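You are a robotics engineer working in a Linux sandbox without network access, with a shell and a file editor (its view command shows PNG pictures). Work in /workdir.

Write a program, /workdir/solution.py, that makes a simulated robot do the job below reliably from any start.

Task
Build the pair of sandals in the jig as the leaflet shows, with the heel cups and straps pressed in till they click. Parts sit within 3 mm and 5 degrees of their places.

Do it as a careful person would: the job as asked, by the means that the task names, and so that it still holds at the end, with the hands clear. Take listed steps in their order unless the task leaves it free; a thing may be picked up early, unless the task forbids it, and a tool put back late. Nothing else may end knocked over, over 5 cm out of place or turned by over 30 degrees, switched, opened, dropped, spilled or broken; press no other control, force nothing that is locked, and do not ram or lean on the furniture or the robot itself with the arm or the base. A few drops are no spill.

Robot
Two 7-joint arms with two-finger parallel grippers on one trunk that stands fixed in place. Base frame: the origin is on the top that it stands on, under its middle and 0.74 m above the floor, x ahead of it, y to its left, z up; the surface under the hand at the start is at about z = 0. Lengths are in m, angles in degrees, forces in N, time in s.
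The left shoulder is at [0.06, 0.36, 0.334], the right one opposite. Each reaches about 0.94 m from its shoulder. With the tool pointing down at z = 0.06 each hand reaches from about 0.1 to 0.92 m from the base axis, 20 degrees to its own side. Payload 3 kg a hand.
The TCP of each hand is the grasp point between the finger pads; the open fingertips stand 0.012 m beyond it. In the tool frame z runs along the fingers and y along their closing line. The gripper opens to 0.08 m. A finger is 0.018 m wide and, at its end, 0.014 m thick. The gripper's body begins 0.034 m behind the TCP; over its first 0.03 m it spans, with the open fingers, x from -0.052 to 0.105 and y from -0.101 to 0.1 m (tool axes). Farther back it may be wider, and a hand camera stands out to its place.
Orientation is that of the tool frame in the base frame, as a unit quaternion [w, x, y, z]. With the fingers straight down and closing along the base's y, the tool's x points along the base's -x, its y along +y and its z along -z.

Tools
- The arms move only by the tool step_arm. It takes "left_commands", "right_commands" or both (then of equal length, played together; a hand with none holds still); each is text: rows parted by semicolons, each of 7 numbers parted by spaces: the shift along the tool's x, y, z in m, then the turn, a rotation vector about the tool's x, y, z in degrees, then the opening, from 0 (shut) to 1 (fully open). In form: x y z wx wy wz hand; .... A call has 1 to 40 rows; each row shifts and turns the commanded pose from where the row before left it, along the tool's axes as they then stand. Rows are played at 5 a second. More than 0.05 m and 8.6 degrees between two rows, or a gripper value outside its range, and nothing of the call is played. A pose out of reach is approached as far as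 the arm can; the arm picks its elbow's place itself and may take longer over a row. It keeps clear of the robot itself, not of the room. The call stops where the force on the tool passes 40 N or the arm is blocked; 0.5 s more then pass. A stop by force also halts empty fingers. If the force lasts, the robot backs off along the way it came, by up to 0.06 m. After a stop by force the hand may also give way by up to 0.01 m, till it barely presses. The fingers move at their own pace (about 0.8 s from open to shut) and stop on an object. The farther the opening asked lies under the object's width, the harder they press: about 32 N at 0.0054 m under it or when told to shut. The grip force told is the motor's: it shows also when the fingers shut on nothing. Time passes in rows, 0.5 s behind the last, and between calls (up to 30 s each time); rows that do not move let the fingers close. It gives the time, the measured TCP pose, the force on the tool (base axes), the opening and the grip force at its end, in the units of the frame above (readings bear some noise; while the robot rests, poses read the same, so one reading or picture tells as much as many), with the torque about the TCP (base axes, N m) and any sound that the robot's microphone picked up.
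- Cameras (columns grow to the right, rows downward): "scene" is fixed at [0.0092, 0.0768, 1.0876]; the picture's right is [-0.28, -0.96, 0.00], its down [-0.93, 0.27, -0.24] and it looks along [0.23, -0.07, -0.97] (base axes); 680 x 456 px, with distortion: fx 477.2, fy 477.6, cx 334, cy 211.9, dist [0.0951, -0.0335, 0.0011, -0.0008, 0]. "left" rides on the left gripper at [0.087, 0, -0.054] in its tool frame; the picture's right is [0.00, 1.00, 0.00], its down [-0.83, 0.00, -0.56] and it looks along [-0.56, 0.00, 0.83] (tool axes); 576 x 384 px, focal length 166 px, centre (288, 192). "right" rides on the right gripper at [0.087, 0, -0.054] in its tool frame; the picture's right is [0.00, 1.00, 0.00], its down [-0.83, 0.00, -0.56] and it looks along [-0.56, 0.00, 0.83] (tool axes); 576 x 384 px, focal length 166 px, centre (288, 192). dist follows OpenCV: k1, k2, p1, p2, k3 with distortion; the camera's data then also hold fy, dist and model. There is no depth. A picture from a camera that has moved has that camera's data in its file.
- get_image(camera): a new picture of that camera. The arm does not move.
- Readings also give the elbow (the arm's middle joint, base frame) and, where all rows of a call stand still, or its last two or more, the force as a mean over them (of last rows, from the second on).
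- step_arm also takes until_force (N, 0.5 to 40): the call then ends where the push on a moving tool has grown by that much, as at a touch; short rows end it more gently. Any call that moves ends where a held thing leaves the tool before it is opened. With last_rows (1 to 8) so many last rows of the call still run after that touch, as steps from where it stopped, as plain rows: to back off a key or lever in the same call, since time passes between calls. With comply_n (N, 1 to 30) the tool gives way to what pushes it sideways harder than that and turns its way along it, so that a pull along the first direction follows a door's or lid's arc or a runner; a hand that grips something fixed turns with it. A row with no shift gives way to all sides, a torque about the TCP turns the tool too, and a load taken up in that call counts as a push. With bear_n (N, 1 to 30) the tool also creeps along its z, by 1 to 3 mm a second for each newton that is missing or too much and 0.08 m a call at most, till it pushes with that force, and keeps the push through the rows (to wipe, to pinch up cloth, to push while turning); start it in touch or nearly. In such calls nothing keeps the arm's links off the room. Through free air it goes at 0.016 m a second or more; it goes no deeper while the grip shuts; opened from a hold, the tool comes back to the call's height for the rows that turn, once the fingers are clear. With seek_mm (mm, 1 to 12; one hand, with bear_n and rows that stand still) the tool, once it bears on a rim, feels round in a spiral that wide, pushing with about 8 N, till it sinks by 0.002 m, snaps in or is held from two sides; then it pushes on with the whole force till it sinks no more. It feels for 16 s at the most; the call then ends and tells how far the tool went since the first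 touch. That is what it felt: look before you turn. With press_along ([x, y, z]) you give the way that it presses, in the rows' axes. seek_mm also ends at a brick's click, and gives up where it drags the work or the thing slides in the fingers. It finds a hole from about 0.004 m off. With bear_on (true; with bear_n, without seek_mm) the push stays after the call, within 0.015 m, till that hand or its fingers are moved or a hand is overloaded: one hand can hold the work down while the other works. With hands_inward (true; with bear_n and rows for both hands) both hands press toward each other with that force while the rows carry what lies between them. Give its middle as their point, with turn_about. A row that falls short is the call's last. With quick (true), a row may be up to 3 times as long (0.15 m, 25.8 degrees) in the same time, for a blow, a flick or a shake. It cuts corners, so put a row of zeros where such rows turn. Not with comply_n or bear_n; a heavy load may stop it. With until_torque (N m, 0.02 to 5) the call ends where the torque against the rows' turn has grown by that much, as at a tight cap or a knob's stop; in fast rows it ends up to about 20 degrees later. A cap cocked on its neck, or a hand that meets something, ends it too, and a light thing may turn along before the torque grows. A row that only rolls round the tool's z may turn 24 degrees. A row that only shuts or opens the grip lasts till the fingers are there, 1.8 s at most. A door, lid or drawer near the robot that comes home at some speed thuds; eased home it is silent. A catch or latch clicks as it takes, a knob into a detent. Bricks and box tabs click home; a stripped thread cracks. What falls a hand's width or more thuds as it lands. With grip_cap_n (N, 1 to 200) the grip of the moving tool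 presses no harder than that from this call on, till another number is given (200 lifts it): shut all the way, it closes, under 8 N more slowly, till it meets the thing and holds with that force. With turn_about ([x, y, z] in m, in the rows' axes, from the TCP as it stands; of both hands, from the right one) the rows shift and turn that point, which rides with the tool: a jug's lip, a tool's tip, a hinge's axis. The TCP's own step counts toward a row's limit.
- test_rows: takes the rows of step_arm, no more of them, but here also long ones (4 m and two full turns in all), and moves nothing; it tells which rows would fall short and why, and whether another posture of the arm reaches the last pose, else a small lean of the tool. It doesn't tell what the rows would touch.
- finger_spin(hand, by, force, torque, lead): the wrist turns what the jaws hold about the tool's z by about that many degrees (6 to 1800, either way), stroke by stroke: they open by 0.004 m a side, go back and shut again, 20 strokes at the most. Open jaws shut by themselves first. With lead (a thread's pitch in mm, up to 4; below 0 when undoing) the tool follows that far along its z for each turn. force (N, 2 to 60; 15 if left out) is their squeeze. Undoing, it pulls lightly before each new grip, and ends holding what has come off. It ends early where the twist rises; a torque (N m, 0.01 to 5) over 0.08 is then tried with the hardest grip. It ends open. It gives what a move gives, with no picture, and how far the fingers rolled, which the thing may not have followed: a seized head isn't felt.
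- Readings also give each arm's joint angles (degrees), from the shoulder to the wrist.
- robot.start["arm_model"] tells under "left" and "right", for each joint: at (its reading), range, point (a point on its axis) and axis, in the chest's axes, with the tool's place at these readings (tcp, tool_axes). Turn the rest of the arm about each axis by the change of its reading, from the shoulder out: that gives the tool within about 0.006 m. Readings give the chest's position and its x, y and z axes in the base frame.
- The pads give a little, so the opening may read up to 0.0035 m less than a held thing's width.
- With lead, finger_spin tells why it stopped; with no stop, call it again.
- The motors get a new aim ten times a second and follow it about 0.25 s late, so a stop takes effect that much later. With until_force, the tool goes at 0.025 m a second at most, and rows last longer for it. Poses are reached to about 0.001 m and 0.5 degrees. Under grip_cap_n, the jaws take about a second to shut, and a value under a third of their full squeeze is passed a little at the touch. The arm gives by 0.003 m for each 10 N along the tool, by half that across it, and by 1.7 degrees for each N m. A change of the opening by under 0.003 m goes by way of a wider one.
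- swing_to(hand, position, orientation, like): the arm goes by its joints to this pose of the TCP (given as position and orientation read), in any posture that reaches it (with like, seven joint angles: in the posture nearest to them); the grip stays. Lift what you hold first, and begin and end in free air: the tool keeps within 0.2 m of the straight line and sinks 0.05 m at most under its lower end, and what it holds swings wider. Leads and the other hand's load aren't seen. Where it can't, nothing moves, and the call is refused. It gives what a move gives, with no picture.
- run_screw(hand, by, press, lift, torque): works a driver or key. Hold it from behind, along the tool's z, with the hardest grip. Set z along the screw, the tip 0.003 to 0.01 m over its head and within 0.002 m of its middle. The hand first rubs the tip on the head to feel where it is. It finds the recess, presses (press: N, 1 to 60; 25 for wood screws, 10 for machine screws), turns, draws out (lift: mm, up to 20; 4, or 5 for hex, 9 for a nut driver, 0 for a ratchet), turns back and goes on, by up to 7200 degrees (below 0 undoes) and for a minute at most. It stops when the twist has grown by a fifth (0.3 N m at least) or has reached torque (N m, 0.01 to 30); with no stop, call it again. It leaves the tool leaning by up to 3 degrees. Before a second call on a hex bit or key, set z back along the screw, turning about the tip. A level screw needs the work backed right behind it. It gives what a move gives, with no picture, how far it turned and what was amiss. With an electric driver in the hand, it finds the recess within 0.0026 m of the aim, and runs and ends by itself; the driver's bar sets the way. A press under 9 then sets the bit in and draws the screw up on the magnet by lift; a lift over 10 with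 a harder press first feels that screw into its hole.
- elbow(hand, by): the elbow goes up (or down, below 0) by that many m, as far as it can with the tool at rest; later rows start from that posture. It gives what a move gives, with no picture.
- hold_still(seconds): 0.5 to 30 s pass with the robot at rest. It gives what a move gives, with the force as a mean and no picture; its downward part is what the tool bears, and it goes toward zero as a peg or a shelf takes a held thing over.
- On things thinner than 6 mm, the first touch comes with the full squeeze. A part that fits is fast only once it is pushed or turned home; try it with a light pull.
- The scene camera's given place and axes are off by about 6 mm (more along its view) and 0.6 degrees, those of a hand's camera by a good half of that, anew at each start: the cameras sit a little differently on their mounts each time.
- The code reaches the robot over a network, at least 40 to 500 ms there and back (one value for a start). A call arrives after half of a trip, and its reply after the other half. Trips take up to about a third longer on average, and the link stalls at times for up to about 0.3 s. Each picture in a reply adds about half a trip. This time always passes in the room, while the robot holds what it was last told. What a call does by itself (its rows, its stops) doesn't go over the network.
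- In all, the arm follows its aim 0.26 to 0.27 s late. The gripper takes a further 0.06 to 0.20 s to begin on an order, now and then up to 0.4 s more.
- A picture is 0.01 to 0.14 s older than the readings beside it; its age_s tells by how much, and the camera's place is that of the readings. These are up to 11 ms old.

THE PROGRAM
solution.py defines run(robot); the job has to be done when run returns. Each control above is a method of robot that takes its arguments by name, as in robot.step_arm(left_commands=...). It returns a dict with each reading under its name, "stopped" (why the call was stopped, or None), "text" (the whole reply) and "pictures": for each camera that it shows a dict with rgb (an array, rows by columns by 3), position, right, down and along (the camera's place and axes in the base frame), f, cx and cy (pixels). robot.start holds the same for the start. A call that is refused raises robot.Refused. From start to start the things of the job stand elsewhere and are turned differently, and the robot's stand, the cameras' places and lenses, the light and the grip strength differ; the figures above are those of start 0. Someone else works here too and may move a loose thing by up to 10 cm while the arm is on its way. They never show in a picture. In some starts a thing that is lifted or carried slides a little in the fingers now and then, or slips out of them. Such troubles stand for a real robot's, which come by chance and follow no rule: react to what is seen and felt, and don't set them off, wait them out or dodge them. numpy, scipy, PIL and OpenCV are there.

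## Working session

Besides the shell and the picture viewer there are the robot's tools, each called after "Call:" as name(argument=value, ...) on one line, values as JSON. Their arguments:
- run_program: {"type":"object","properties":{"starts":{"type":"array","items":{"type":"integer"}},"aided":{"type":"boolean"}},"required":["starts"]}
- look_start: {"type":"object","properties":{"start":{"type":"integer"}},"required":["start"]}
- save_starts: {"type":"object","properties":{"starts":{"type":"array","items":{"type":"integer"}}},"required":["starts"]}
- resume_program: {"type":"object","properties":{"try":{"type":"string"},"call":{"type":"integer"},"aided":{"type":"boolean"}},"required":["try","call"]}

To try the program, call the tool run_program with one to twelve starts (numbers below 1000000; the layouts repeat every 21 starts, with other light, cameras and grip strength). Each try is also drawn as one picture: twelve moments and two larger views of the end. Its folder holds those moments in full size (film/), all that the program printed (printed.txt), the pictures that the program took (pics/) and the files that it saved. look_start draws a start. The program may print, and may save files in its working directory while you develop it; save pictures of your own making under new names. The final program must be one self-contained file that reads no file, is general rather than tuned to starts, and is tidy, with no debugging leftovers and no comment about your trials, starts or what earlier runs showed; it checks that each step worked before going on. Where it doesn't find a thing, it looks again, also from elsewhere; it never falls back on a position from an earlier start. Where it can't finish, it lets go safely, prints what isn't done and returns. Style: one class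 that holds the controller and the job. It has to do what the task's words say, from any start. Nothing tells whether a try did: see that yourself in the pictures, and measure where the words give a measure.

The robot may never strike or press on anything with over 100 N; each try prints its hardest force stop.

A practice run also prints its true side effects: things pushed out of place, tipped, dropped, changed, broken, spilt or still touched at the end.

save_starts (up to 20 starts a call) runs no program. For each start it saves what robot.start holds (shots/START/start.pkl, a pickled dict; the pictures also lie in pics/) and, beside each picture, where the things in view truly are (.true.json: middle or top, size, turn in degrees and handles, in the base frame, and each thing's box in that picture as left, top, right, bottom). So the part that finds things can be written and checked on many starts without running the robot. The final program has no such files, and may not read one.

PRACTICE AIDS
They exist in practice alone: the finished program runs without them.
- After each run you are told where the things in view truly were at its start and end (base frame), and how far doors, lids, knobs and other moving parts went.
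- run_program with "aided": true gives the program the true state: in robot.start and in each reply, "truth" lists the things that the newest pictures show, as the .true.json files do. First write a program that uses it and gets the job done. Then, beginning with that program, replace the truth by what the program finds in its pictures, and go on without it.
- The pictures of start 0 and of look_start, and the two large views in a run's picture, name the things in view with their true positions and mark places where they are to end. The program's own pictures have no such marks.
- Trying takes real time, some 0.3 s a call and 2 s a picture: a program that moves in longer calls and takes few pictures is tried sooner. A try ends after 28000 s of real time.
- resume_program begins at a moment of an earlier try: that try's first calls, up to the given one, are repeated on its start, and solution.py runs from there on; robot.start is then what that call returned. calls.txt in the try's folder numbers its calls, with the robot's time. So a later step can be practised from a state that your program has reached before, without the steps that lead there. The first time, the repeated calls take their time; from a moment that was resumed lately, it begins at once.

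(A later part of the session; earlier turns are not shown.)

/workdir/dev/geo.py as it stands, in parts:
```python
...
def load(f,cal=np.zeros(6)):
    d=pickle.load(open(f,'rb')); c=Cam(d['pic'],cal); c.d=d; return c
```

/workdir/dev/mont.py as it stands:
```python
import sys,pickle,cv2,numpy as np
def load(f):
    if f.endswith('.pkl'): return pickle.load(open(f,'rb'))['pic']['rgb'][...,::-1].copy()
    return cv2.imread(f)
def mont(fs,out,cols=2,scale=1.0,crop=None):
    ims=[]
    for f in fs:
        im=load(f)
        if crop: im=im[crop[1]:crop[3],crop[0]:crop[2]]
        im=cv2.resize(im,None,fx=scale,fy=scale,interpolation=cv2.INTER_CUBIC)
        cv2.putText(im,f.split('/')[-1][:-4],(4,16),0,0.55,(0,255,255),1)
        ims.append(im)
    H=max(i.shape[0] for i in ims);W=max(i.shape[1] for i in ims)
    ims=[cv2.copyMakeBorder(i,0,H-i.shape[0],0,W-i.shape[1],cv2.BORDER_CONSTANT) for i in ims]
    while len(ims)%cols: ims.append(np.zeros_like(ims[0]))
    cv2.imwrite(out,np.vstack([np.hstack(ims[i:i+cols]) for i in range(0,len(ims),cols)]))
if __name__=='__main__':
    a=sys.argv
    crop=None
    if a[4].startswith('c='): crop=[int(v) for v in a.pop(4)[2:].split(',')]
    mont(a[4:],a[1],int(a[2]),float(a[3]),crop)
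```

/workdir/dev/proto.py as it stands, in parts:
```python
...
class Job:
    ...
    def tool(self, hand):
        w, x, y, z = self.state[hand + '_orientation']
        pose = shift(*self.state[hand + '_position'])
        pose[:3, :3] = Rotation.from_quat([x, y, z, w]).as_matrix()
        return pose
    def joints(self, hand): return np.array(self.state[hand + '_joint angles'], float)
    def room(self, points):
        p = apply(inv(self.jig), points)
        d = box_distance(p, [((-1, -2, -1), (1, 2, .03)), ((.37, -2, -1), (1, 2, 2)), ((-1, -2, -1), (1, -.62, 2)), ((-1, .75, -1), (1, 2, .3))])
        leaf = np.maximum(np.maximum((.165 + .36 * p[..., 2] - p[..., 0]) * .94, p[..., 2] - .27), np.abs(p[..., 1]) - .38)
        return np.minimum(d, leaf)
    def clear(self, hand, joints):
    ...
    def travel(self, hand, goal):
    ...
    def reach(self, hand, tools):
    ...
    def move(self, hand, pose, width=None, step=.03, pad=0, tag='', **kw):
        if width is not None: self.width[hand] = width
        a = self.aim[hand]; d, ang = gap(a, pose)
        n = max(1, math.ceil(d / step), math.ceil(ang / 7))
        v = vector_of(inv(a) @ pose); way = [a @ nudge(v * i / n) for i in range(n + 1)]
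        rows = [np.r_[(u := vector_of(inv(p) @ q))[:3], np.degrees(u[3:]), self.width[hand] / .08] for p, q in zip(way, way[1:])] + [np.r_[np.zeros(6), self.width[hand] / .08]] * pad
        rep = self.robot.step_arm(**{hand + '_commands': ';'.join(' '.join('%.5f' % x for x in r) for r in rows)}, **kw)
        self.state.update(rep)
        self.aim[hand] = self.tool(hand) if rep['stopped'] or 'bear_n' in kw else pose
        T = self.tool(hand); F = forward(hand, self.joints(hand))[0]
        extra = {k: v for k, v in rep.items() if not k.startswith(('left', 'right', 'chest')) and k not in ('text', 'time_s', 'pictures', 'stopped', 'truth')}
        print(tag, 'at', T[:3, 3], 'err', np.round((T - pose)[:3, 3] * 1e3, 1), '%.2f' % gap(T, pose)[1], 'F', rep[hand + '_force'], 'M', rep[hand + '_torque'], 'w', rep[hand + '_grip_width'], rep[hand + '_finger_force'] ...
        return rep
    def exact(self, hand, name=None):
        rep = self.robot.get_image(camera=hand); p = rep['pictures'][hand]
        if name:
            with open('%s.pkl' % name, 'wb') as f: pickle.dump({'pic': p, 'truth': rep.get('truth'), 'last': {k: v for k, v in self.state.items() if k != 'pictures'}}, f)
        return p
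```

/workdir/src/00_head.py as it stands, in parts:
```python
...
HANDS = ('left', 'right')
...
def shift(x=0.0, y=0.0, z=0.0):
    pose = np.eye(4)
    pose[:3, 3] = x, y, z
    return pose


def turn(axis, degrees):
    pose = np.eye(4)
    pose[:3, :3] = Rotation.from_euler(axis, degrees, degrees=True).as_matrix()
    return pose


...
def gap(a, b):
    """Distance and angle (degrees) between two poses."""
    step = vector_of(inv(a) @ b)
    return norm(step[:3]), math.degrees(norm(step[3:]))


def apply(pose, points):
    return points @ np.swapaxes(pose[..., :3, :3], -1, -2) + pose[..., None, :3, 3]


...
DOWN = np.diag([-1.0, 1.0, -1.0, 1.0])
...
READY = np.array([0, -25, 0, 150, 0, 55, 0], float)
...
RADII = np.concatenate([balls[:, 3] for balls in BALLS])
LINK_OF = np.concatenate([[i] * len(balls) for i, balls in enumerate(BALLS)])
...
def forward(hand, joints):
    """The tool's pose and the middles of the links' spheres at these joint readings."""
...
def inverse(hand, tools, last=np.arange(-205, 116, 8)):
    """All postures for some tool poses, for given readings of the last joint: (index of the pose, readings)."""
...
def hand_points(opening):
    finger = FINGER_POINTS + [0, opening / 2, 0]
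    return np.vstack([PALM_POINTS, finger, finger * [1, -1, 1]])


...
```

```bash
cd /workdir && sed -E "s/\{'stops[^}]*\}//" runs/008_start8/printed.txt | head -42; python3 dev/mont.py v/a.png 1 2 runs/008_start8/cup4.pkl
```

```text
shut at [ 0.2836 -0.0628  0.1045] err [-1.5 -0.5 -0. ] 0.28 F [-0.3, -0.3, -0.2] M [0.02, -0.02, -0.01] w 0.0 16.8  {} t 102.0
touch at [ 0.2834 -0.0626  0.1039] err [-1.7 -0.3 22.4] 0.26 F [-0.5, -0.5, 1.3] M [0.01, 0.04, -0.02] w 0.0 16.4 stopped in row 2 (right hand): the force on the tool changed {'stopped in row 2 (right hand)': "the force on the tool changed by as much as was asked; the commanded pose now lies on the row's line, as far along as the tool got"} t 103.2
push at [ 0.2839 -0.0624  0.1038] err [0.5 0.2 1.4] 0.16 F [-4.6, -0.6, 6.5] M [0.0, 0.1, 0.01] w 0.0 16.8  {} t 104.6
push at [ 0.2837 -0.0617  0.1034] err [0.3 0.9 2.5] 0.11 F [-4.2, -1.8, 9.6] M [0.04, 0.02, -0.02] w 0.0 16.5  {} t 105.9
push at [ 0.2837 -0.0615  0.1029] err [0.3 1.1 3.5] 0.28 F [-6.7, -3.5, 20.1] M [0.05, 0.12, -0.05] w 0.0 16.6  {} t 107.3
push at [ 0.2838 -0.0603  0.1028] err [0.4 2.3 4.9] 0.32 F [-8.6, -3.5, 28.6] M [0.11, 0.15, -0.06] w 0.0 17.0  {} t 108.6
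push at [ 0.2828 -0.0584  0.1022] err [-0.6  4.2  5.8] 0.41 F [-10.2, -1.9, 35.6] M [0.13, 0.2, -0.07] w 0.0 16.8  {} t 110.0
push at [ 0.283  -0.0578  0.1034] err [-0.4  4.8  8.5] 0.63 F [-0.5, 1.9, 2.0] M [-0.09, -0.06, 0.0] w 0.0035 2.3 stopped in row 3 (right hand): the force on the tool passed   t 111.2
up at [ 0.2855 -0.0618  0.1325] err [ 0.4  0.5 -2. ] 0.11 F [0.3, 0.5, -0.2] M [-0.01, 0.03, -0.02] w 0.0 0.0   t 112.3
far at [0.3687 0.0344 0.1192] err [ 0.3 -0.3 -0.8] 0.43 F [-0.8, -0.6, 0.7] M [-0.02, -0.03, 0.01] w 0.0 0.1   t 115.2
  fix at [0.3684 0.0342 0.1204] err [ 0.3 -0.9 -0.4] 0.28 F [-0.6, -0.3, 0.4] M [-0.02, 0.0, 0.01] w 0.0 0.1   t 116.1
      real [ 0.  -0.5  0.4]
  fix at [0.3675 0.0352 0.1193] err [-0.5 -0.4 -1.1] 0.28 F [0.2, 0.4, -0.7] M [-0.01, -0.02, 0.01] w 0.0 0.0   t 117.0
      real [-0.9  0.5 -0.7]
  fix at [0.3685 0.0353 0.1206] err [-0.4  0.1 -0.5] 0.28 F [-0.6, 0.1, -0.2] M [-0.01, 0.0, -0.01] w 0.0 0.1   t 118.0
      real [0.1 0.6 0.6]
small swing err [-0.1 -0.1  0.2] 0.28 dq [ 1.7  1.9 -2.  -0.9 -2.2 -0.5  1.2] dt 1.0
again swing err [-0.3 -0.  -0.1] 0.28 dq [ 0.   0.  -0.1  0.  -0.1 -0.1  0.1] dt 0.9
 down4 at [0.3712 0.0366 0.1059] err [-0.2 -0.1 -0.1] 0.28 F [0.6, 0.0, 0.2] M [-0.02, 0.02, 0.03] w 0.0 0.1   t 121.2
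 down20 at [0.3713 0.0366 0.0902] err [-0.1 -0.1  0.2] 0.28 F [-1.0, -0.1, 0.6] M [0.0, -0.02, -0.02] w 0.0 0.0   t 123.6
fix swing err [-0.2 -0.   0.4] 0.28 dq [0. 0. 0. 0. 0. 0. 0.] dt 1.0
far at [0.3318 0.0355 0.1208] err [0.2 0.9 0.8] 0.28 F [-0.1, -0.5, 0.5] M [0.0, -0.01, 0.0] w 0.0 0.1   t 125.7
  fix at [0.3317 0.0347 0.1197] err [0.3 1.1 0.5] 0.28 F [0.2, -0.8, -0.9] M [-0.02, -0.02, 0.02] w 0.0 0.0   t 126.6
      real [ 0.1  0.1 -0.3]
  fix at [0.3316 0.0346 0.1197] err [0.3 1.1 0.2] 0.28 F [0.0, 0.0, -0.3] M [0.0, 0.02, -0.01] w 0.0 0.1   t 127.7
      real [-0.   0.  -0.3]
  fix at [0.3317 0.0335 0.12  ] err [0.3 0.  0.2] 0.28 F [-0.1, 0.6, 0.2] M [0.01, -0.02, -0.01] w 0.0 0.1   t 128.6
      real [ 0.1 -1.1  0. ]
small swing err [-0.  -0.2  0.3] 0.28 dq [ 2.2  2.1 -2.6 -1.1 -2.6 -0.3  1.7] dt 1.1
again swing err [-0.1 -0.2  0.4] 0.28 dq [-0.1  0.   0.   0.   0.   0.   0. ] dt 0.9
 down4 at [0.3337 0.0366 0.1057] err [-0.9  0.  -0.3] 0.28 F [-0.1, 0.5, 0.2] M [0.0, -0.01, -0.04] w 0.0 0.0   t 132.0
 down20 at [0.3341 0.0369 0.0898] err [-0.5  0.3 -0.2] 0.28 F [0.3, 0.4, 0.4] M [0.02, 0.02, -0.02] w 0.0 0.2   t 134.3
fix swing err [-0.4  0.1 -0.1] 0.28 dq [0.  0.  0.  0.  0.1 0.  0. ] dt 1.0
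far at [ 0.3483 -0.0195  0.1205] err [-0.1 -1.5  0.5] 0.34 F [0.9, 0.3, 0.0] M [0.05, 0.03, 0.0] w 0.0 0.1   t 136.7
  fix at [ 0.3485 -0.0177  0.1204] err [ 0.  -1.3  0.9] 0.28 F [0.5, 0.4, 1.0] M [-0.03, -0.01, 0.03] w 0.0 0.0   t 137.6
      real [0.1 0.3 0.4]
  fix at [ 0.3484 -0.0165  0.1194] err [0.1 0.2 0.3] 0.28 F [-0.3, -0.7, -0.5] M [0.01, 0.0, -0.03] w 0.0 0.0   t 138.5
      real [ 0.   1.5 -0.6]
  fix at [ 0.3484 -0.0184  0.1202] err [ 0.1 -0.2  0.5] 0.30 F [0.2, -0.1, -0.2] M [0.01, -0.01, 0.02] w 0.0 0.2   t 139.4
      real [ 0.  -0.4  0.2]
small swing err [-0.1  0.7  0.1] 0.28 dq [ 3.1  2.7 -3.7 -1.2 -4.3 -0.4  3. ] dt 1.1
again swing err [-0.1  0.4  0.1] 0.28 dq [-0.1 -0.1  0.   0.   0.  -0.1 -0.1] dt 0.9
```

View /workdir/runs/008_start8/film.png

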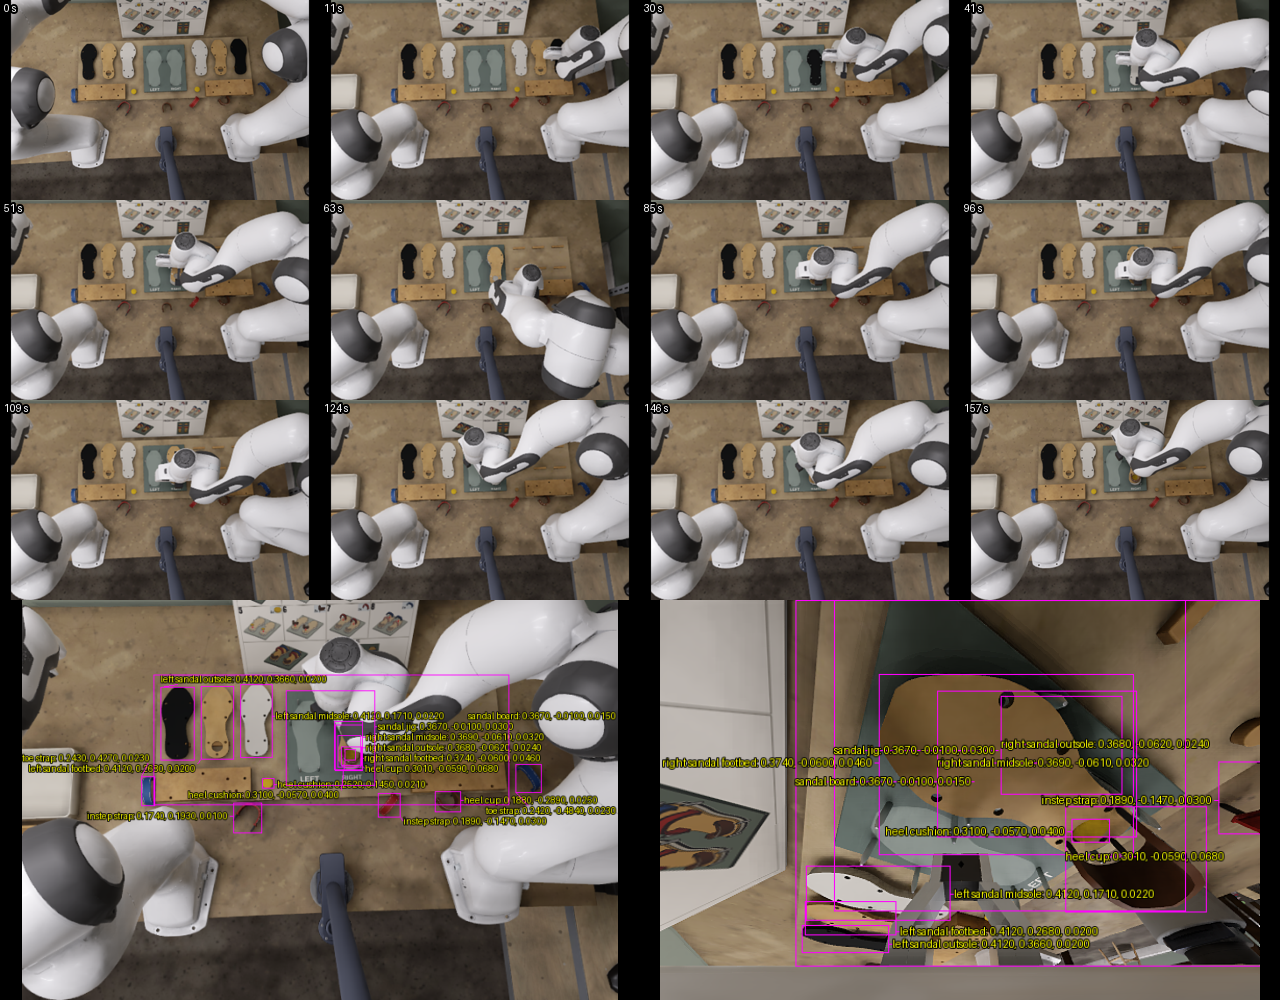

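```bash
cd /workdir && sed -n 48,60p runs/007_start8/calls.txt | cut -c1-100; python3 - <<'EOF'
s=open('/workdir/dev/proto.py').read()
s=s.replace("('left', 'right', 'chest')","('left', 'right', 'chest', 'stop')")
s+='''
    def swing(self, h, T, tag=''):
        x, y, z, w = Rotation.from_matrix(T[:3, :3]).as_quat(); q = self.joints(h); t = self.state['time_s']
        try: self.state.update(self.robot.swing_to(hand=h, position=T[:3, 3].tolist(), orientation=[w, x, y, z], like=q.tolist()))
        except self.robot.Refused as e: print(tag, e); return False
        self.aim[h] = T; print(tag, 'swing err', np.round((self.tool(h) - T)[:3, 3] * 1e3, 1), '%.2f' % gap(self.tool(h), T)[1]); return True
    def goto(self, h, T):
        if not self.reach(h, T): self.move(h, T, tag='rows')
        self.swing(h, T)
'''
open('/workdir/dev/proto.py','w').write(s)
EOF
cat > dev/p3.py <<'EOF'
def run(robot):
    j = Job(robot); h = 'right'; J = shift(.3672, -.0103, 0); seat = .0405
    def put(name, C, G, Q, w):
        P = C @ G
        j.goto(h, shift(z=.08) @ P); j.move(h, shift(z=.03) @ P, w); j.swing(h, shift(z=.03) @ P)
        j.move(h, P, step=.004, tag=name + ' down'); j.move(h, P, 0, pad=1, tag='grip')
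        j.move(h, shift(z=.11) @ P, tag='lift'); j.exact(h, name + '1')
        Q = Q @ G
        j.goto(h, shift(z=.07) @ Q); j.move(h, shift(z=.022) @ Q, step=.01, tag='over'); j.exact(h, name + '2')
        for dx, dy in ((0, 0), (1.5, 0), (0, 1.5), (-1.5, 0), (0, -1.5), (2, 2), (2, -2), (-2, 2), (-2, -2)):
            S = shift(dx / 1e3, dy / 1e3) @ Q
            j.swing(h, shift(z=.022) @ S, str((dx, dy)))
            j.move(h, shift(z=-.003) @ S, step=.002, until_force=5, tag='lower')
            if j.tool(h)[2, 3] < Q[2, 3] + .01: break
            j.move(h, shift(z=.022) @ S, step=.002)
        else: return
        for k in range(10):
            rep = j.move(h, shift(z=-.001) @ j.aim[h], pad=2, tag='push')
            if 'lick' in rep['text']: print(rep['text'][-200:], list(rep))
            if rep['stopped']: break
        j.move(h, shift(z=-.003) @ j.tool(h) @ shift(z=-.003), tag='ease')
        j.move(h, j.aim[h], w, pad=1, tag='open'); j.move(h, shift(z=.08) @ j.aim[h], tag='up'); j.exact(h, name + '3')
    j.move(h, shift(.25, -.03, .14) @ DOWN)
    put('cup', shift(.169, -.01, .018) @ turn('z', -167), shift(.002, 0, .017) @ turn('z', 180) @ DOWN, J @ shift(-.0655, -.0515, seat), .062)
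    put('ins', shift(.189, -.147, .018) @ turn('z', 50), shift(0, 0, .038) @ turn('z', -90) @ DOWN, J @ shift(.0116, -.0557, seat), .036)
EOF
cat src/00_head.py dev/proto.py dev/p3.py > solution.py
```

```text
48 66.0 s step_arm
49 66.2 s get_image
50 67.9 s step_arm
51 70.7 s step_arm
52 72.0 s step_arm
53 73.5 s step_arm
54 73.7 s get_image
55 75.7 s step_arm
56 75.8 s get_image
57 77.3 s step_arm
58 79.4 s step_arm
59 81.0 s step_arm
60 81.2 s get_image
```

Call:
resume_program(try="007_start8", call=54, aided=true)

```text
start 8: the program ran to its end; ended at 170 s after 69 calls; force stops 0; side effects: none; picture: runs/009_start8/film.png
truly, at the start (base frame, m): left sandal outsole middle [0.412, 0.365, 0.02], turned 0.0 degrees; left sandal midsole middle [0.412, 0.17, 0.022], turned 0.0 degrees; left sandal footbed middle [0.412, 0.268, 0.02], turned 0.0 degrees; heel cushion middle [0.252, 0.145, 0.021], turned -90.0 degrees; right sandal outsole middle [0.412, -0.385, 0.02], turned 0.0 degrees; right sandal midsole middle [0.412, -0.19, 0.022], turned 0.0 degrees; right sandal footbed middle [0.412, -0.288, 0.02], turned 0.0 degrees; heel cushion middle [0.252, -0.165, 0.021], turned -90.0 degrees; heel cup middle [0.169, -0.01, 0.025], turned -167.0 degrees; instep strap middle [0.174, 0.193, 0.01], turned -74.0 degrees; toe strap middle [0.243, 0.427, 0.023], turned 93.0 degrees; heel cup middle [0.188, -0.289, 0.025], turned 19.0 degrees; instep strap middle [0.189, -0.147, 0.03], turned -130.0 degrees; toe strap middle [0.242, -0.484, 0.023], turned 118.0 degrees; sandal leaflet middle [0.637, -0.01, 0.133], turned -90.0 degrees; sandal jig middle [0.367, -0.01, 0.03], turned -90.0 degrees
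truly, at the end (base frame, m): left sandal outsole middle [0.412, 0.365, 0.02], turned 0.0 degrees; left sandal midsole middle [0.412, 0.17, 0.022], turned 0.0 degrees; left sandal footbed middle [0.412, 0.268, 0.02], turned 0.0 degrees; heel cushion middle [0.252, 0.145, 0.021], turned -90.0 degrees; right sandal outsole middle [0.368, -0.061, 0.024], turned -1.0 degrees; right sandal midsole middle [0.368, -0.061, 0.032], turned -1.0 degrees; right sandal footbed middle [0.368, -0.061, 0.039], turned -1.0 degrees; heel cushion middle [0.304, -0.06, 0.04], turned -86.0 degrees; heel cup middle [0.302, -0.06, 0.048], turned -1.0 degrees; instep strap middle [0.174, 0.193, 0.01], turned -74.0 degrees; toe strap middle [0.243, 0.427, 0.023], turned 93.0 degrees; heel cup middle [0.188, -0.289, 0.025], turned 19.0 degrees; instep strap middle [0.204, -0.162, 0.015], turned -30.0 degrees; toe strap middle [0.242, -0.484, 0.023], turned 118.0 degrees; sandal board middle [0.367, -0.01, 0.015], turned -90.0 degrees; sandal jig middle [0.367, -0.01, 0.03], turned -90.0 degrees
397  0.1628] err [-174.9  -73.7   14.3] 45.95 F [0.6, 0.2, 0.6] M [-0.01, 0.0, 0.0] w 0.0193 20.9  {} t 138.9
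 it found no way there; nothing moved
over at [ 0.2043 -0.1405  0.1132] err [-174.5  -74.5   12.7] 45.95 F [0.4, 0.6, -0.1] M [-0.04, -0.01, 0.0] w 0.0193 20.9  {} t 140.8
(0, 0) it found no way there; nothing moved
lower at [ 0.2047 -0.1406  0.0888] err [-174.1  -74.6   13.3] 45.80 F [-0.4, 0.3, 0.4] M [-0.03, -0.02, 0.0] w 0.0193 20.8  {} t 144.7
 at [ 0.205  -0.1406  0.1144] err [-173.8  -74.6   13.9] 45.80 F [-0.2, 0.1, 0.0] M [0.0, 0.04, -0.02] w 0.0193 21.2  {} t 148.1
(1.5, 0) it found no way there; nothing moved
lower at [ 0.2059 -0.1398  0.0881] err [-174.4  -73.8   12.6] 45.80 F [0.5, -0.4, 0.1] M [0.02, -0.02, 0.0] w 0.0194 21.5  {} t 151.7
push at [ 0.2059 -0.1398  0.0881] err [-174.4  -73.8   13.6] 45.80 F [0.1, -0.3, -0.6] M [-0.02, 0.0, -0.02] w 0.0194 20.9  {} t 153.1
push at [ 0.2061 -0.1398  0.0874] err [-174.2  -73.8   13.9] 45.80 F [0.1, 0.3, -0.6] M [0.01, 0.0, 0.0] w 0.0194 21.4  {} t 154.4
push at [ 0.2059 -0.1398  0.0863] err [-174.4  -73.8   13.8] 45.80 F [-0.1, 0.7, 0.1] M [-0.01, -0.04, 0.0] w 0.0194 21.1  {} t 155.7
push at [ 0.206  -0.1397  0.085 ] err [-174.3  -73.7   13.5] 45.80 F [0.6, 0.4, 0.1] M [0.0, 0.01, -0.02] w 0.0194 20.6  {} t 157.1
push at [ 0.206  -0.1397  0.085 ] err [-174.3  -73.7   14.5] 45.80 F [-0.4, -0.5, -0.7] M [0.01, -0.02, -0.06] w 0.0194 20.9  {} t 158.5
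push at [ 0.206  -0.1399  0.0832] err [-174.3  -73.9   13.7] 45.80 F [0.0, -0.3, 0.8] M [-0.01, 0.02, -0.02] w 0.0194 20.7  {} t 159.8
push at [ 0.206  -0.1397  0.0822] err [-174.3  -73.7   13.7] 45.80 F [-1.0, 0.7, 0.4] M [-0.02, 0.01, 0.05] w 0.0194 20.7  {} t 161.2
push at [ 0.2059 -0.1398  0.0811] err [-174.4  -73.8   13.6] 45.80 F [-1.2, -0.4, -0.9] M [0.01, 0.01, 0.0] w 0.0194 20.9  {} t 162.5
push at [ 0.2061 -0.1398  0.08  ] err [-174.2  -73.8   13.5] 45.80 F [0.3, 0.2, -0.3] M [-0.01, 0.0, 0.01] w 0.0194 20.7  {} t 163.8
push at [ 0.2051 -0.1399  0.079 ] err [-175.2  -73.9   13.5] 45.80 F [1.2, -0.3, -1.0] M [-0.01, 0.0, -0.04] w 0.0194 20.7  {} t 165.2
ease at [ 0.1841 -0.1957  0.0825] err [-21.  -55.8   3.5] 14.54 F [-0.4, -0.2, 0.2] M [0.01, 0.02, -0.02] w 0.0195 21.4  {} t 166.5
open at [ 0.1843 -0.1956  0.0826] err [-20.8 -55.7   3.6] 14.54 F [-0.9, -0.6, 0.8] M [0.02, -0.01, -0.03] w 0.0364 0.1  {} t 168.1
up at [ 0.1844 -0.1958  0.1623] err [-20.7 -55.9   3.3] 14.40 F [0.5, 0.5, 0.8] M [0.01, -0.02, 0.0] w 0.0364 0.1  {} t 169.8
```

```bash
cd /workdir && cat runs/009_start8/printed.txt | cut -c1-200
```

```text
 at [ 0.2491 -0.0309  0.1417] err [-0.9 -0.9  1.7] 0.26 F [0.7, 0.1, -0.2] M [-0.01, -0.01, -0.01] w 0.0364 0.1  {} t 74.6
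no clear 0.0023936705291271176
rows at [ 0.1651 -0.011   0.118 ] err [-2.  -0.6  3. ] 0.33 F [0.0, -0.3, 0.7] M [0.02, 0.0, -0.01] w 0.0364 0.0  {} t 76.0
 swing err [0.2 0.3 0.2] 0.31
 at [ 0.1677 -0.0112  0.0631] err [ 0.6 -0.8 -1.9] 0.24 F [-0.1, -0.3, 0.4] M [0.0, 0.0, 0.01] w 0.0623 0.1  {} t 78.1
 swing err [0.1 0.1 0.3] 0.35
cup down at [ 0.1667 -0.0103  0.0339] err [-0.4  0.1 -1.1] 0.24 F [-0.2, 0.7, -0.6] M [-0.03, 0.02, -0.01] w 0.0623 0.1  {} t 81.4
grip at [ 0.1666 -0.0104  0.0338] err [-0.5  0.  -1.2] 0.24 F [0.5, 1.5, 0.5] M [-0.01, -0.01, -0.02] w 0.0449 20.8  {} t 83.5
lift at [ 0.1688 -0.0098  0.1437] err [ 1.7  0.6 -1.3] 0.31 F [0.1, 0.3, 0.3] M [0.02, 0.0, 0.0] w 0.0449 20.9  {} t 85.0
REFUSED it found no way there; nothing moved [-22.    7.1  83.3 156.2  -8.3  42.6 -29.6] [0.04154875]
rows at [ 0.3033 -0.0613  0.1279] err [-0.4  0.5  0.4] 0.16 F [0.2, -0.1, -0.4] M [-0.02, 0.01, -0.01] w 0.0449 21.0  {} t 91.1
 swing err [-0.5  0.2  0. ] 0.26
over at [ 0.3038 -0.0607  0.0791] err [ 0.1  1.1 -0.4] 0.26 F [0.0, 0.1, 0.1] M [-0.02, -0.01, 0.02] w 0.0449 20.6  {} t 93.8
(0, 0) swing err [-0.2 -0.2  0.4] 0.38
lower at [ 0.3037 -0.0621  0.0775] err [ 0.  -0.3 23. ] 0.38 F [0.5, -0.4, 0.1] M [0.0, 0.03, 0.01] w 0.0449 21.3 stopped in row 3 (right hand): the force on the tool changed {} t 96.5
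 at [ 0.3035 -0.0621  0.0799] err [-0.2 -0.3  0.4] 0.36 F [0.1, -0.2, -0.5] M [0.0, -0.01, 0.03] w 0.0449 21.4  {} t 97.7
(1.5, 0) swing err [-0.1 -0.1  0.5] 0.36
lower at [ 0.3053 -0.062   0.0699] err [ 0.1 -0.2 15.4] 0.38 F [-0.3, 0.4, -0.2] M [0.03, 0.0, -0.01] w 0.0449 20.9 stopped in row 7 (right hand): the force on the tool changed {} t 100.8
 at [ 0.3057 -0.0616  0.0789] err [ 0.5  0.2 -0.6] 0.36 F [-0.6, -0.3, -0.2] M [0.01, -0.01, 0.0] w 0.0449 21.4  {} t 102.5
(0, 1.5) swing err [-0.2 -0.2 -0.5] 0.26
lower at [ 0.3039 -0.0612  0.067 ] err [ 0.2 -0.9 12.5] 0.38 F [-0.3, -0.2, -0.3] M [0.0, 0.0, 0.0] w 0.0449 21.0 stopped in row 9 (right hand): the force on the tool changed {} t 105.9
push at [ 0.3042 -0.0605  0.0655] err [ 0.3  0.7 -0.5] 0.16 F [-0.7, -0.1, 0.5] M [-0.03, -0.02, -0.02] w 0.0449 21.4  {} t 107.2
push at [ 0.3043 -0.0605  0.0655] err [0.4 0.7 0.5] 0.16 F [-0.3, 0.0, 0.5] M [0.0, 0.01, -0.04] w 0.0449 20.8  {} t 108.6
push at [ 0.3029 -0.0606  0.0644] err [-1.   0.6  0.4] 0.16 F [-0.7, 0.1, 0.2] M [0.03, -0.01, -0.06] w 0.0449 20.4  {} t 110.0
push at [ 0.3033 -0.0607  0.0627] err [-0.6  0.5 -0.3] 0.16 F [-0.3, -0.3, -0.5] M [-0.02, 0.01, 0.04] w 0.0449 20.8  {} t 111.3
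push at [ 0.3032 -0.0606  0.0618] err [-0.7  0.6 -0.2] 0.16 F [-0.1, 0.5, 0.1] M [0.01, 0.0, 0.0] w 0.0449 20.8  {} t 112.7
push at [ 0.3032 -0.0606  0.0618] err [-0.7  0.6  0.8] 0.16 F [0.5, 0.5, -0.6] M [-0.01, 0.02, -0.03] w 0.0449 21.1  {} t 114.0
push at [ 0.3031 -0.0607  0.0601] err [-0.8  0.5  0.1] 0.16 F [0.0, -0.4, -0.9] M [0.02, 0.01, -0.03] w 0.0449 21.2  {} t 115.4
push at [ 0.3036 -0.0602  0.0585] err [-0.3  1.  -0.5] 0.16 F [-0.8, -0.1, 0.3] M [0.0, -0.01, 0.02] w 0.0449 21.2  {} t 116.7
push at [ 0.3038 -0.0597  0.0572] err [-0.1  1.5 -0.8] 0.11 F [-1.1, -1.1, -0.1] M [0.01, -0.02, -0.01] w 0.0449 21.5  {'heard': 'snap'} t 118.1
push at [ 0.3038 -0.0597  0.0572] err [-0.1  1.5  0.2] 0.11 F [-0.4, -0.4, -0.4] M [0.02, -0.01, -0.03] w 0.0449 20.9  {} t 119.4
ease at [ 0.3038 -0.0596  0.0572] err [-0.   0.1  0. ] 0.20 F [-0.4, -3.1, 0.2] M [-0.01, -0.06, -0.25] w 0.0449 21.0  {} t 120.4
open at [ 0.3041 -0.0584  0.0565] err [ 0.3  1.3 -0.7] 0.49 F [0.2, -0.4, -0.2] M [-0.01, -0.03, 0.02] w 0.0624 0.0  {} t 121.8
up at [ 0.3038 -0.0574  0.1372] err [-0.   2.3  0. ] 0.49 F [0.6, 0.0, -0.1] M [-0.02, -0.02, 0.01] w 0.0624 0.1  {} t 123.1
 swing err [0.2 0.  0. ] 0.26
 at [ 0.1892 -0.1463  0.0854] err [ 0.2  0.7 -0.6] 0.20 F [0.1, -0.2, 0.1] M [-0.04, -0.02, 0.01] w 0.0361 0.2  {} t 130.6
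 swing err [0.1 0.2 0.4] 0.26
ins down at [ 0.1883 -0.1469  0.0557] err [-0.7  0.1 -0.3] 0.26 F [0.4, 0.7, 0.3] M [-0.02, -0.05, 0.01] w 0.0361 0.1  {} t 133.9
grip at [ 0.1883 -0.1469  0.0557] err [-0.7  0.1 -0.3] 0.26 F [-0.4, -0.5, 0.5] M [0.04, 0.01, 0.02] w 0.0195 21.6  {} t 135.5
lift at [ 0.1885 -0.1462  0.1644] err [-0.5  0.8 -1.6] 0.26 F [-0.1, -0.2, -0.1] M [-0.01, -0.01, -0.03] w 0.0193 20.6  {} t 137.4
REFUSED it found no way there; nothing moved [-48.1  -3.5 107.2 150.2 125.2  -8.   -8. ] [0.09129778]
rows at [ 0.2039 -0.1397  0.1628] err [-174.9  -73.7   14.3] 45.95 F [0.6, 0.2, 0.6] M [-0.01, 0.0, 0.0] w 0.0193 20.9  {} t 138.9
 it found no way there; nothing moved
over at [ 0.2043 -0.1405  0.1132] err [-174.5  -74.5   12.7] 45.95 F [0.4, 0.6, -0.1] M [-0.04, -0.01, 0.0] w 0.0193 20.9  {} t 140.8
(0, 0) it found no way there; nothing moved
lower at [ 0.2047 -0.1406  0.0888] err [-174.1  -74.6   13.3] 45.80 F [-0.4, 0.3, 0.4] M [-0.03, -0.02, 0.0] w 0.0193 20.8  {} t 144.7
 at [ 0.205  -0.1406  0.1144] err [-173.8  -74.6   13.9] 45.80 F [-0.2, 0.1, 0.0] M [0.0, 0.04, -0.02] w 0.0193 21.2  {} t 148.1
(1.5, 0) it found no way there; nothing moved
lower at [ 0.2059 -0.1398  0.0881] err [-174.4  -73.8   12.6] 45.80 F [0.5, -0.4, 0.1] M [0.02, -0.02, 0.0] w 0.0194 21.5  {} t 151.7
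push at [ 0.2059 -0.1398  0.0881] err [-174.4  -73.8   13.6] 45.80 F [0.1, -0.3, -0.6] M [-0.02, 0.0, -0.02] w 0.0194 20.9  {} t 153.1
push at [ 0.2061 -0.1398  0.0874] err [-174.2  -73.8   13.9] 45.80 F [0.1, 0.3, -0.6] M [0.01, 0.0, 0.0] w 0.0194 21.4  {} t 154.4
push at [ 0.2059 -0.1398  0.0863] err [-174.4  -73.8   13.8] 45.80 F [-0.1, 0.7, 0.1] M [-0.01, -0.04, 0.0] w 0.0194 21.1  {} t 155.7
push at [ 0.206  -0.1397  0.085 ] err [-174.3  -73.7   13.5] 45.80 F [0.6, 0.4, 0.1] M [0.0, 0.01, -0.02] w 0.0194 20.6  {} t 157.1
push at [ 0.206  -0.1397  0.085 ] err [-174.3  -73.7   14.5] 45.80 F [-0.4, -0.5, -0.7] M [0.01, -0.02, -0.06] w 0.0194 20.9  {} t 158.5
push at [ 0.206  -0.1399  0.0832] err [-174.3  -73.9   13.7] 45.80 F [0.0, -0.3, 0.8] M [-0.01, 0.02, -0.02] w 0.0194 20.7  {} t 159.8
push at [ 0.206  -0.1397  0.0822] err [-174.3  -73.7   13.7] 45.80 F [-1.0, 0.7, 0.4] M [-0.02, 0.01, 0.05] w 0.0194 20.7  {} t 161.2
push at [ 0.2059 -0.1398  0.0811] err [-174.4  -73.8   13.6] 45.80 F [-1.2, -0.4, -0.9] M [0.01, 0.01, 0.0] w 0.0194 20.9  {} t 162.5
push at [ 0.2061 -0.1398  0.08  ] err [-174.2  -73.8   13.5] 45.80 F [0.3, 0.2, -0.3] M [-0.01, 0.0, 0.01] w 0.0194 20.7  {} t 163.8
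push at [ 0.2051 -0.1399  0.079 ] err [-175.2  -73.9   13.5] 45.80 F [1.2, -0.3, -1.0] M [-0.01, 0.0, -0.04] w 0.0194 20.7  {} t 165.2
ease at [ 0.1841 -0.1957  0.0825] err [-21.  -55.8   3.5] 14.54 F [-0.4, -0.2, 0.2] M [0.01, 0.02, -0.02] w 0.0195 21.4  {} t 166.5
open at [ 0.1843 -0.1956  0.0826] err [-20.8 -55.7   3.6] 14.54 F [-0.9, -0.6, 0.8] M [0.02, -0.01, -0.03] w 0.0364 0.1  {} t 168.1
up at [ 0.1844 -0.1958  0.1623] err [-20.7 -55.9   3.3] 14.40 F [0.5, 0.5, 0.8] M [0.01, -0.02, 0.0] w 0.0364 0.1  {} t 169.8
```

```bash
cd /workdir && python3 -c "
import pickle
s=pickle.load(open('shots/8/start.pkl','rb'))
for h in ('left','right'):
    m=s['arm_model'][h]; print(h,[j['range'] for j in (m['joints'] if 'joints' in m else m)])
" ; cat > dev/p4.py <<'EOF'
def run(robot):
    j = Job(robot)
    for h in HANDS:
        j.state.update(robot.step_arm(**{h + '_commands': '0 0 -.03 0 0 0 1;0 0 -.03 0 0 0 1;.04 0 0 0 0 0 1;.04 0 0 0 0 0 1'}))
    j.travel('left', READY + [-30, 0, 0, 0, 0, 0, 0]); j.travel('right', READY)
    h = 'right'; rng = np.random.default_rng(5); log = []
    def roomgap(J):
        tool, mid = forward(h, J)
        return np.minimum((j.room(mid[:, LINK_OF >= 1]) - RADII[LINK_OF >= 1]).min(1), j.room(apply(tool, hand_points(.08))).min(1))
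    while len(log) < 260:
        a = j.joints(h)
        T = shift(rng.uniform(.1, .42), rng.uniform(-.58, .15), rng.uniform(.1, .3)) @ turn('z', rng.uniform(0, 360)) @ turn('y', rng.uniform(0, 1) ** 2 * 90) @ turn('z', rng.uniform(0, 360)) @ DOWN
        i, J = inverse(h, T)
        if not len(i): continue
        c = j.clear(h, J); ok = (c > -.002) & (np.abs(J - a).max(1) < 130) & (roomgap(J) > .05)
        if not ok.any(): continue
        cost = np.abs(J - a).max(1) * .5 + np.abs(J - READY)[:, :6].max(1) * .5 + rng.uniform(0, 50, len(J)); cost[~ok] = 1e9
        q = J[cost.argmin()]; path = np.linspace(a, q, 30)
        if roomgap(path).min() < .045 or j.clear(h, path).min() < -.002: continue
        P = forward(h, path)[0][:, :3, 3]
        if P[:, 2].min() < min(P[0, 2], P[-1, 2]) - .03: continue
        x, y, z, w = Rotation.from_matrix(T[:3, :3]).as_quat()
        try:
            rep = robot.swing_to(hand=h, position=T[:3, 3].tolist(), orientation=[w, x, y, z], like=q.tolist()); j.state.update(rep)
            log.append((a, q, j.joints(h), rep['stopped'], gap(j.tool(h), T)))
        except robot.Refused as e: log.append((a, q, None, str(e), None))
    pickle.dump(log, open('swings.pkl', 'wb'))
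EOF
cat src/00_head.py dev/proto.py dev/p4.py > solution.py
```

```text
Traceback (most recent call last):
  File "<string>", line 5, in <module>
    m=s['arm_model'][h]; print(h,[j['range'] for j in (m['joints'] if 'joints' in m else m)])
                                  ~^^^^^^^^^
TypeError: string indices must be integers, not 'str'
```

Call:
run_program(starts=[8], aided=true)

```text
start 8: the simulator could not run this start; take another
```

```bash
cd /workdir; ls -la runs runs/010* ; tail -3 runs/010*/calls.txt; cat runs/010*/printed.txt | tail; python3 -c "
import pickle
s=pickle.load(open('shots/8/start.pkl','rb'))
m=s['arm_model']['left']; print({k:(v.get('range') if isinstance(v,dict) else v) for k,v in m.items()})
" | cut -c1-1500
```

```text
runs:
total 44
drwxr-xr-x 11 agent agent 4096 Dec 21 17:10 .
drwxr-xr-x  9 agent agent 4096 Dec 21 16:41 ..
drwxr-xr-x  3 agent agent 4096 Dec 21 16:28 002_start1
drwxr-xr-x  4 agent agent 4096 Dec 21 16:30 003_start1
drwxr-xr-x  4 agent agent 4096 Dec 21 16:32 004_start1
drwxr-xr-x  4 agent agent 4096 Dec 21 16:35 005_start1
drwxr-xr-x  4 agent agent 4096 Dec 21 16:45 006_start1
drwxr-xr-x  4 agent agent 4096 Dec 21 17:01 007_start8
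drwxr-xr-x  4 agent agent 4096 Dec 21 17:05 008_start8
drwxr-xr-x  4 agent agent 4096 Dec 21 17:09 009_start8
drwxr-xr-x  4 agent agent 4096 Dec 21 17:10 010_start8

runs/010_start8:
total 44
drwxr-xr-x  4 agent agent  4096 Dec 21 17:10 .
drwxr-xr-x 11 agent agent  4096 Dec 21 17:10 ..
drwxr-xr-x  2 agent agent 12288 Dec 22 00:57 .link
drwxr-xr-x  2 agent agent  4096 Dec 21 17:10 pics
-rw-r--r--  1 agent agent     0 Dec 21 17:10 printed.txt
-rw-r--r--  1 agent agent 17378 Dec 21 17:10 solution.py
{'at': [2.53, -2.66, 0.93, 120.53, 0.05, 62.13, 3.43], 'range': [[-164.0, 164.0], [-99.0, 99.0], [-164.0, 164.0], [6.0, 174.0], [-164.0, 164.0], [-33.0, 179.0], [-209.0, 119.0]], 'point': [[0.06, 0.36, 0.0], [0.06, 0.36, 0.0], [0.0454, 0.3606, 0.3157], [0.1276, 0.3557, 0.3195], [0.505, 0.3329, 0.2129], [0.505, 0.3329, 0.2129], [0.5928, 0.3277, 0.1059]], 'axis': [[0.0, 0.0, -1.0], [0.0441, 0.999, 0.0], [0.0463, -0.002, -0.9989], [0.0603, 0.9982, 0.0008], [-0.8824, 0.053, 0.4675], [0.06, 0.9982, 0.0], [0.0, 0.0, 1.0]], 'slides': [False, False, False, False, False, False, False], 'tcp': [0.5928, 0.3277, 0.0059], 'tool_axes': [[-1.0, 0.0001, 0.0], [0.0001, 1.0, 0.0], [0.0, 0.0, -1.0]]}tail: cannot open 'runs/010*/calls.txt' for reading: No such file or directory
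```

```bash
cd /workdir && cat > dev/guard.py <<'EOF'


import os as _os, sys as _sys, threading as _th, time as _time, faulthandler as _fh
_inner = run
def run(robot):
    limit = LIMIT_S
    def bark():
        print('WATCHDOG after', limit, 's', flush=True); _fh.dump_traceback(_sys.stdout); _sys.stdout.flush(); _os._exit(3)
    t = _th.Timer(limit, bark); t.daemon = True; t.start(); t0 = _time.time()
    try: _inner(robot)
    finally: t.cancel(); print('real %.0f s, cpu %.0f s' % (_time.time() - t0, _time.process_time()))
EOF
python3 - <<'EOF'
s=open('/workdir/dev/p4.py').read()
s=s.replace("    while len(log) < 260:\n","    import time; t0 = time.time()\n    for trial in range(6000):\n        if len(log) >= 200 or time.time() - t0 > 330: break\n")
s=s.replace("j.clear(h, path).min() < -.002","j.clear(h, path[3:]).min() < min(-.002, j.clear(h, a[None])[0] - .002)")
s=s.replace("roomgap(path).min() < .045","roomgap(path).min() < min(.045, roomgap(a[None])[0] - .003)")
s=s.replace("    pickle.dump(log, open('swings.pkl', 'wb'))","        pickle.dump(log, open('swings.pkl', 'wb'))\n    print(len(log), trial)")
open('/workdir/dev/p4.py','w').write(s)
EOF
(cat src/00_head.py dev/proto.py dev/p4.py; echo "LIMIT_S = 420"; cat dev/guard.py) > solution.py; tail -42 solution.py
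```

```text
def run(robot):
    j = Job(robot)
    for h in HANDS:
        j.state.update(robot.step_arm(**{h + '_commands': '0 0 -.03 0 0 0 1;0 0 -.03 0 0 0 1;.04 0 0 0 0 0 1;.04 0 0 0 0 0 1'}))
    j.travel('left', READY + [-30, 0, 0, 0, 0, 0, 0]); j.travel('right', READY)
    h = 'right'; rng = np.random.default_rng(5); log = []
    def roomgap(J):
        tool, mid = forward(h, J)
        return np.minimum((j.room(mid[:, LINK_OF >= 1]) - RADII[LINK_OF >= 1]).min(1), j.room(apply(tool, hand_points(.08))).min(1))
    import time; t0 = time.time()
    for trial in range(6000):
        if len(log) >= 200 or time.time() - t0 > 330: break
        a = j.joints(h)
        T = shift(rng.uniform(.1, .42), rng.uniform(-.58, .15), rng.uniform(.1, .3)) @ turn('z', rng.uniform(0, 360)) @ turn('y', rng.uniform(0, 1) ** 2 * 90) @ turn('z', rng.uniform(0, 360)) @ DOWN
        i, J = inverse(h, T)
        if not len(i): continue
        c = j.clear(h, J); ok = (c > -.002) & (np.abs(J - a).max(1) < 130) & (roomgap(J) > .05)
        if not ok.any(): continue
        cost = np.abs(J - a).max(1) * .5 + np.abs(J - READY)[:, :6].max(1) * .5 + rng.uniform(0, 50, len(J)); cost[~ok] = 1e9
        q = J[cost.argmin()]; path = np.linspace(a, q, 30)
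        if roomgap(path).min() < min(.045, roomgap(a[None])[0] - .003) or j.clear(h, path[3:]).min() < min(-.002, j.clear(h, a[None])[0] - .002): continue
        P = forward(h, path)[0][:, :3, 3]
        if P[:, 2].min() < min(P[0, 2], P[-1, 2]) - .03: continue
        x, y, z, w = Rotation.from_matrix(T[:3, :3]).as_quat()
        try:
            rep = robot.swing_to(hand=h, position=T[:3, 3].tolist(), orientation=[w, x, y, z], like=q.tolist()); j.state.update(rep)
            log.append((a, q, j.joints(h), rep['stopped'], gap(j.tool(h), T)))
        except robot.Refused as e: log.append((a, q, None, str(e), None))
        pickle.dump(log, open('swings.pkl', 'wb'))
    print(len(log), trial)
LIMIT_S = 420


import os as _os, sys as _sys, threading as _th, time as _time, faulthandler as _fh
_inner = run
def run(robot):
    limit = LIMIT_S
    def bark():
        print('WATCHDOG after', limit, 's', flush=True); _fh.dump_traceback(_sys.stdout); _sys.stdout.flush(); _os._exit(3)
    t = _th.Timer(limit, bark); t.daemon = True; t.start(); t0 = _time.time()
    try: _inner(robot)
    finally: t.cancel(); print('real %.0f s, cpu %.0f s' % (_time.time() - t0, _time.process_time()))
```

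```bash
cd /workdir && cat > dev/guard.py <<'EOF'


import os as _os, sys as _sys, threading as _th, time as _time, signal as _sig
_inner = run
def run(robot):
    def ring(*a): raise SystemError('WATCHDOG')
    def bark(): print('WATCHDOG hard', flush=True); _os._exit(3)
    try: _sig.signal(_sig.SIGALRM, ring); _sig.alarm(LIMIT_S)
    except ValueError as e: print('no alarm', e)
    t = _th.Timer(LIMIT_S + 40, bark); t.daemon = True; t.start(); t0 = _time.time()
    try: _inner(robot)
    finally: t.cancel(); print('real %.0f s, cpu %.0f s' % (_time.time() - t0, _time.process_time()))
EOF
cp solution.py /tmp/next.py
(cat <<'EOF'
import time
def run(robot):
    robot.hold_still(seconds=1)
    t = time.time()
    while time.time() - t < 70: pass
LIMIT_S = 8
EOF
cat dev/guard.py) > solution.py
```

```text
(no output)
```

Call:
run_program(starts=[8], aided=true)

```text
start 8: the program crashed; ended at 2 s after 1 calls; force stops 0; side effects: none; picture: runs/011_start8/film.png
truly, at the start (base frame, m): left sandal outsole middle [0.412, 0.365, 0.02], turned 0.0 degrees; left sandal midsole middle [0.412, 0.17, 0.022], turned 0.0 degrees; left sandal footbed middle [0.412, 0.268, 0.02], turned 0.0 degrees; heel cushion middle [0.252, 0.145, 0.021], turned -90.0 degrees; right sandal outsole middle [0.412, -0.385, 0.02], turned 0.0 degrees; right sandal midsole middle [0.412, -0.19, 0.022], turned 0.0 degrees; right sandal footbed middle [0.412, -0.288, 0.02], turned 0.0 degrees; heel cushion middle [0.252, -0.165, 0.021], turned -90.0 degrees; heel cup middle [0.169, -0.01, 0.025], turned -167.0 degrees; instep strap middle [0.174, 0.193, 0.01], turned -74.0 degrees; toe strap middle [0.243, 0.427, 0.023], turned 93.0 degrees; heel cup middle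 [0.188, -0.289, 0.025], turned 19.0 degrees; instep strap middle [0.189, -0.147, 0.03], turned -130.0 degrees; toe strap middle [0.242, -0.484, 0.023], turned 118.0 degrees; sandal leaflet middle [0.637, -0.01, 0.133], turned -90.0 degrees; sandal jig middle [0.367, -0.01, 0.03], turned -90.0 degrees
truly, at the end (base frame, m): left sandal outsole middle [0.412, 0.365, 0.02], turned 0.0 degrees; left sandal midsole middle [0.412, 0.17, 0.022], turned 0.0 degrees; left sandal footbed middle [0.412, 0.268, 0.02], turned 0.0 degrees; heel cushion middle [0.252, 0.145, 0.021], turned -90.0 degrees; right sandal outsole middle [0.412, -0.385, 0.02], turned 0.0 degrees; right sandal midsole middle [0.412, -0.19, 0.022], turned 0.0 degrees; right sandal footbed middle [0.412, -0.288, 0.02], turned 0.0 degrees; heel cushion middle [0.252, -0.165, 0.021], turned -90.0 degrees; heel cup middle [0.169, -0.01, 0.025], turned -167.0 degrees; instep strap middle [0.174, 0.193, 0.01], turned -74.0 degrees; toe strap middle [0.243, 0.427, 0.023], turned 93.0 degrees; heel cup middle [0.188, -0.289, 0.025], turned 19.0 degrees; instep strap middle [0.189, -0.147, 0.03], turned -130.0 degrees; toe strap middle [0.242, -0.484, 0.023], turned 118.0 degrees; sandal leaflet middle [0.637, -0.01, 0.133], turned -90.0 degrees; sandal jig middle [0.367, -0.01, 0.03], turned -90.0 degrees
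real 8 s, cpu 8 s
Traceback (most recent call last):
  File "solution.py", line 17, in run
    try: _inner(robot)
         ~~~~~~^^^^^^^
  File "solution.py", line 5, in run
    while time.time() - t < 70: pass
          ~~~~~~~~~^^
  File "solution.py", line 12, in ring
    def ring(*a): raise SystemError('WATCHDOG')
                  ^^^^^^^^^^^^^^^^^^^^^^^^^^^^^
SystemError: WATCHDOG
```

```bash
cd /workdir && sed -i 's/> 330: break/> 240: break/' dev/p4.py && (cat src/00_head.py dev/proto.py dev/p4.py; echo "LIMIT_S = 300"; cat dev/guard.py) > solution.py
```

```text
(no output)
```

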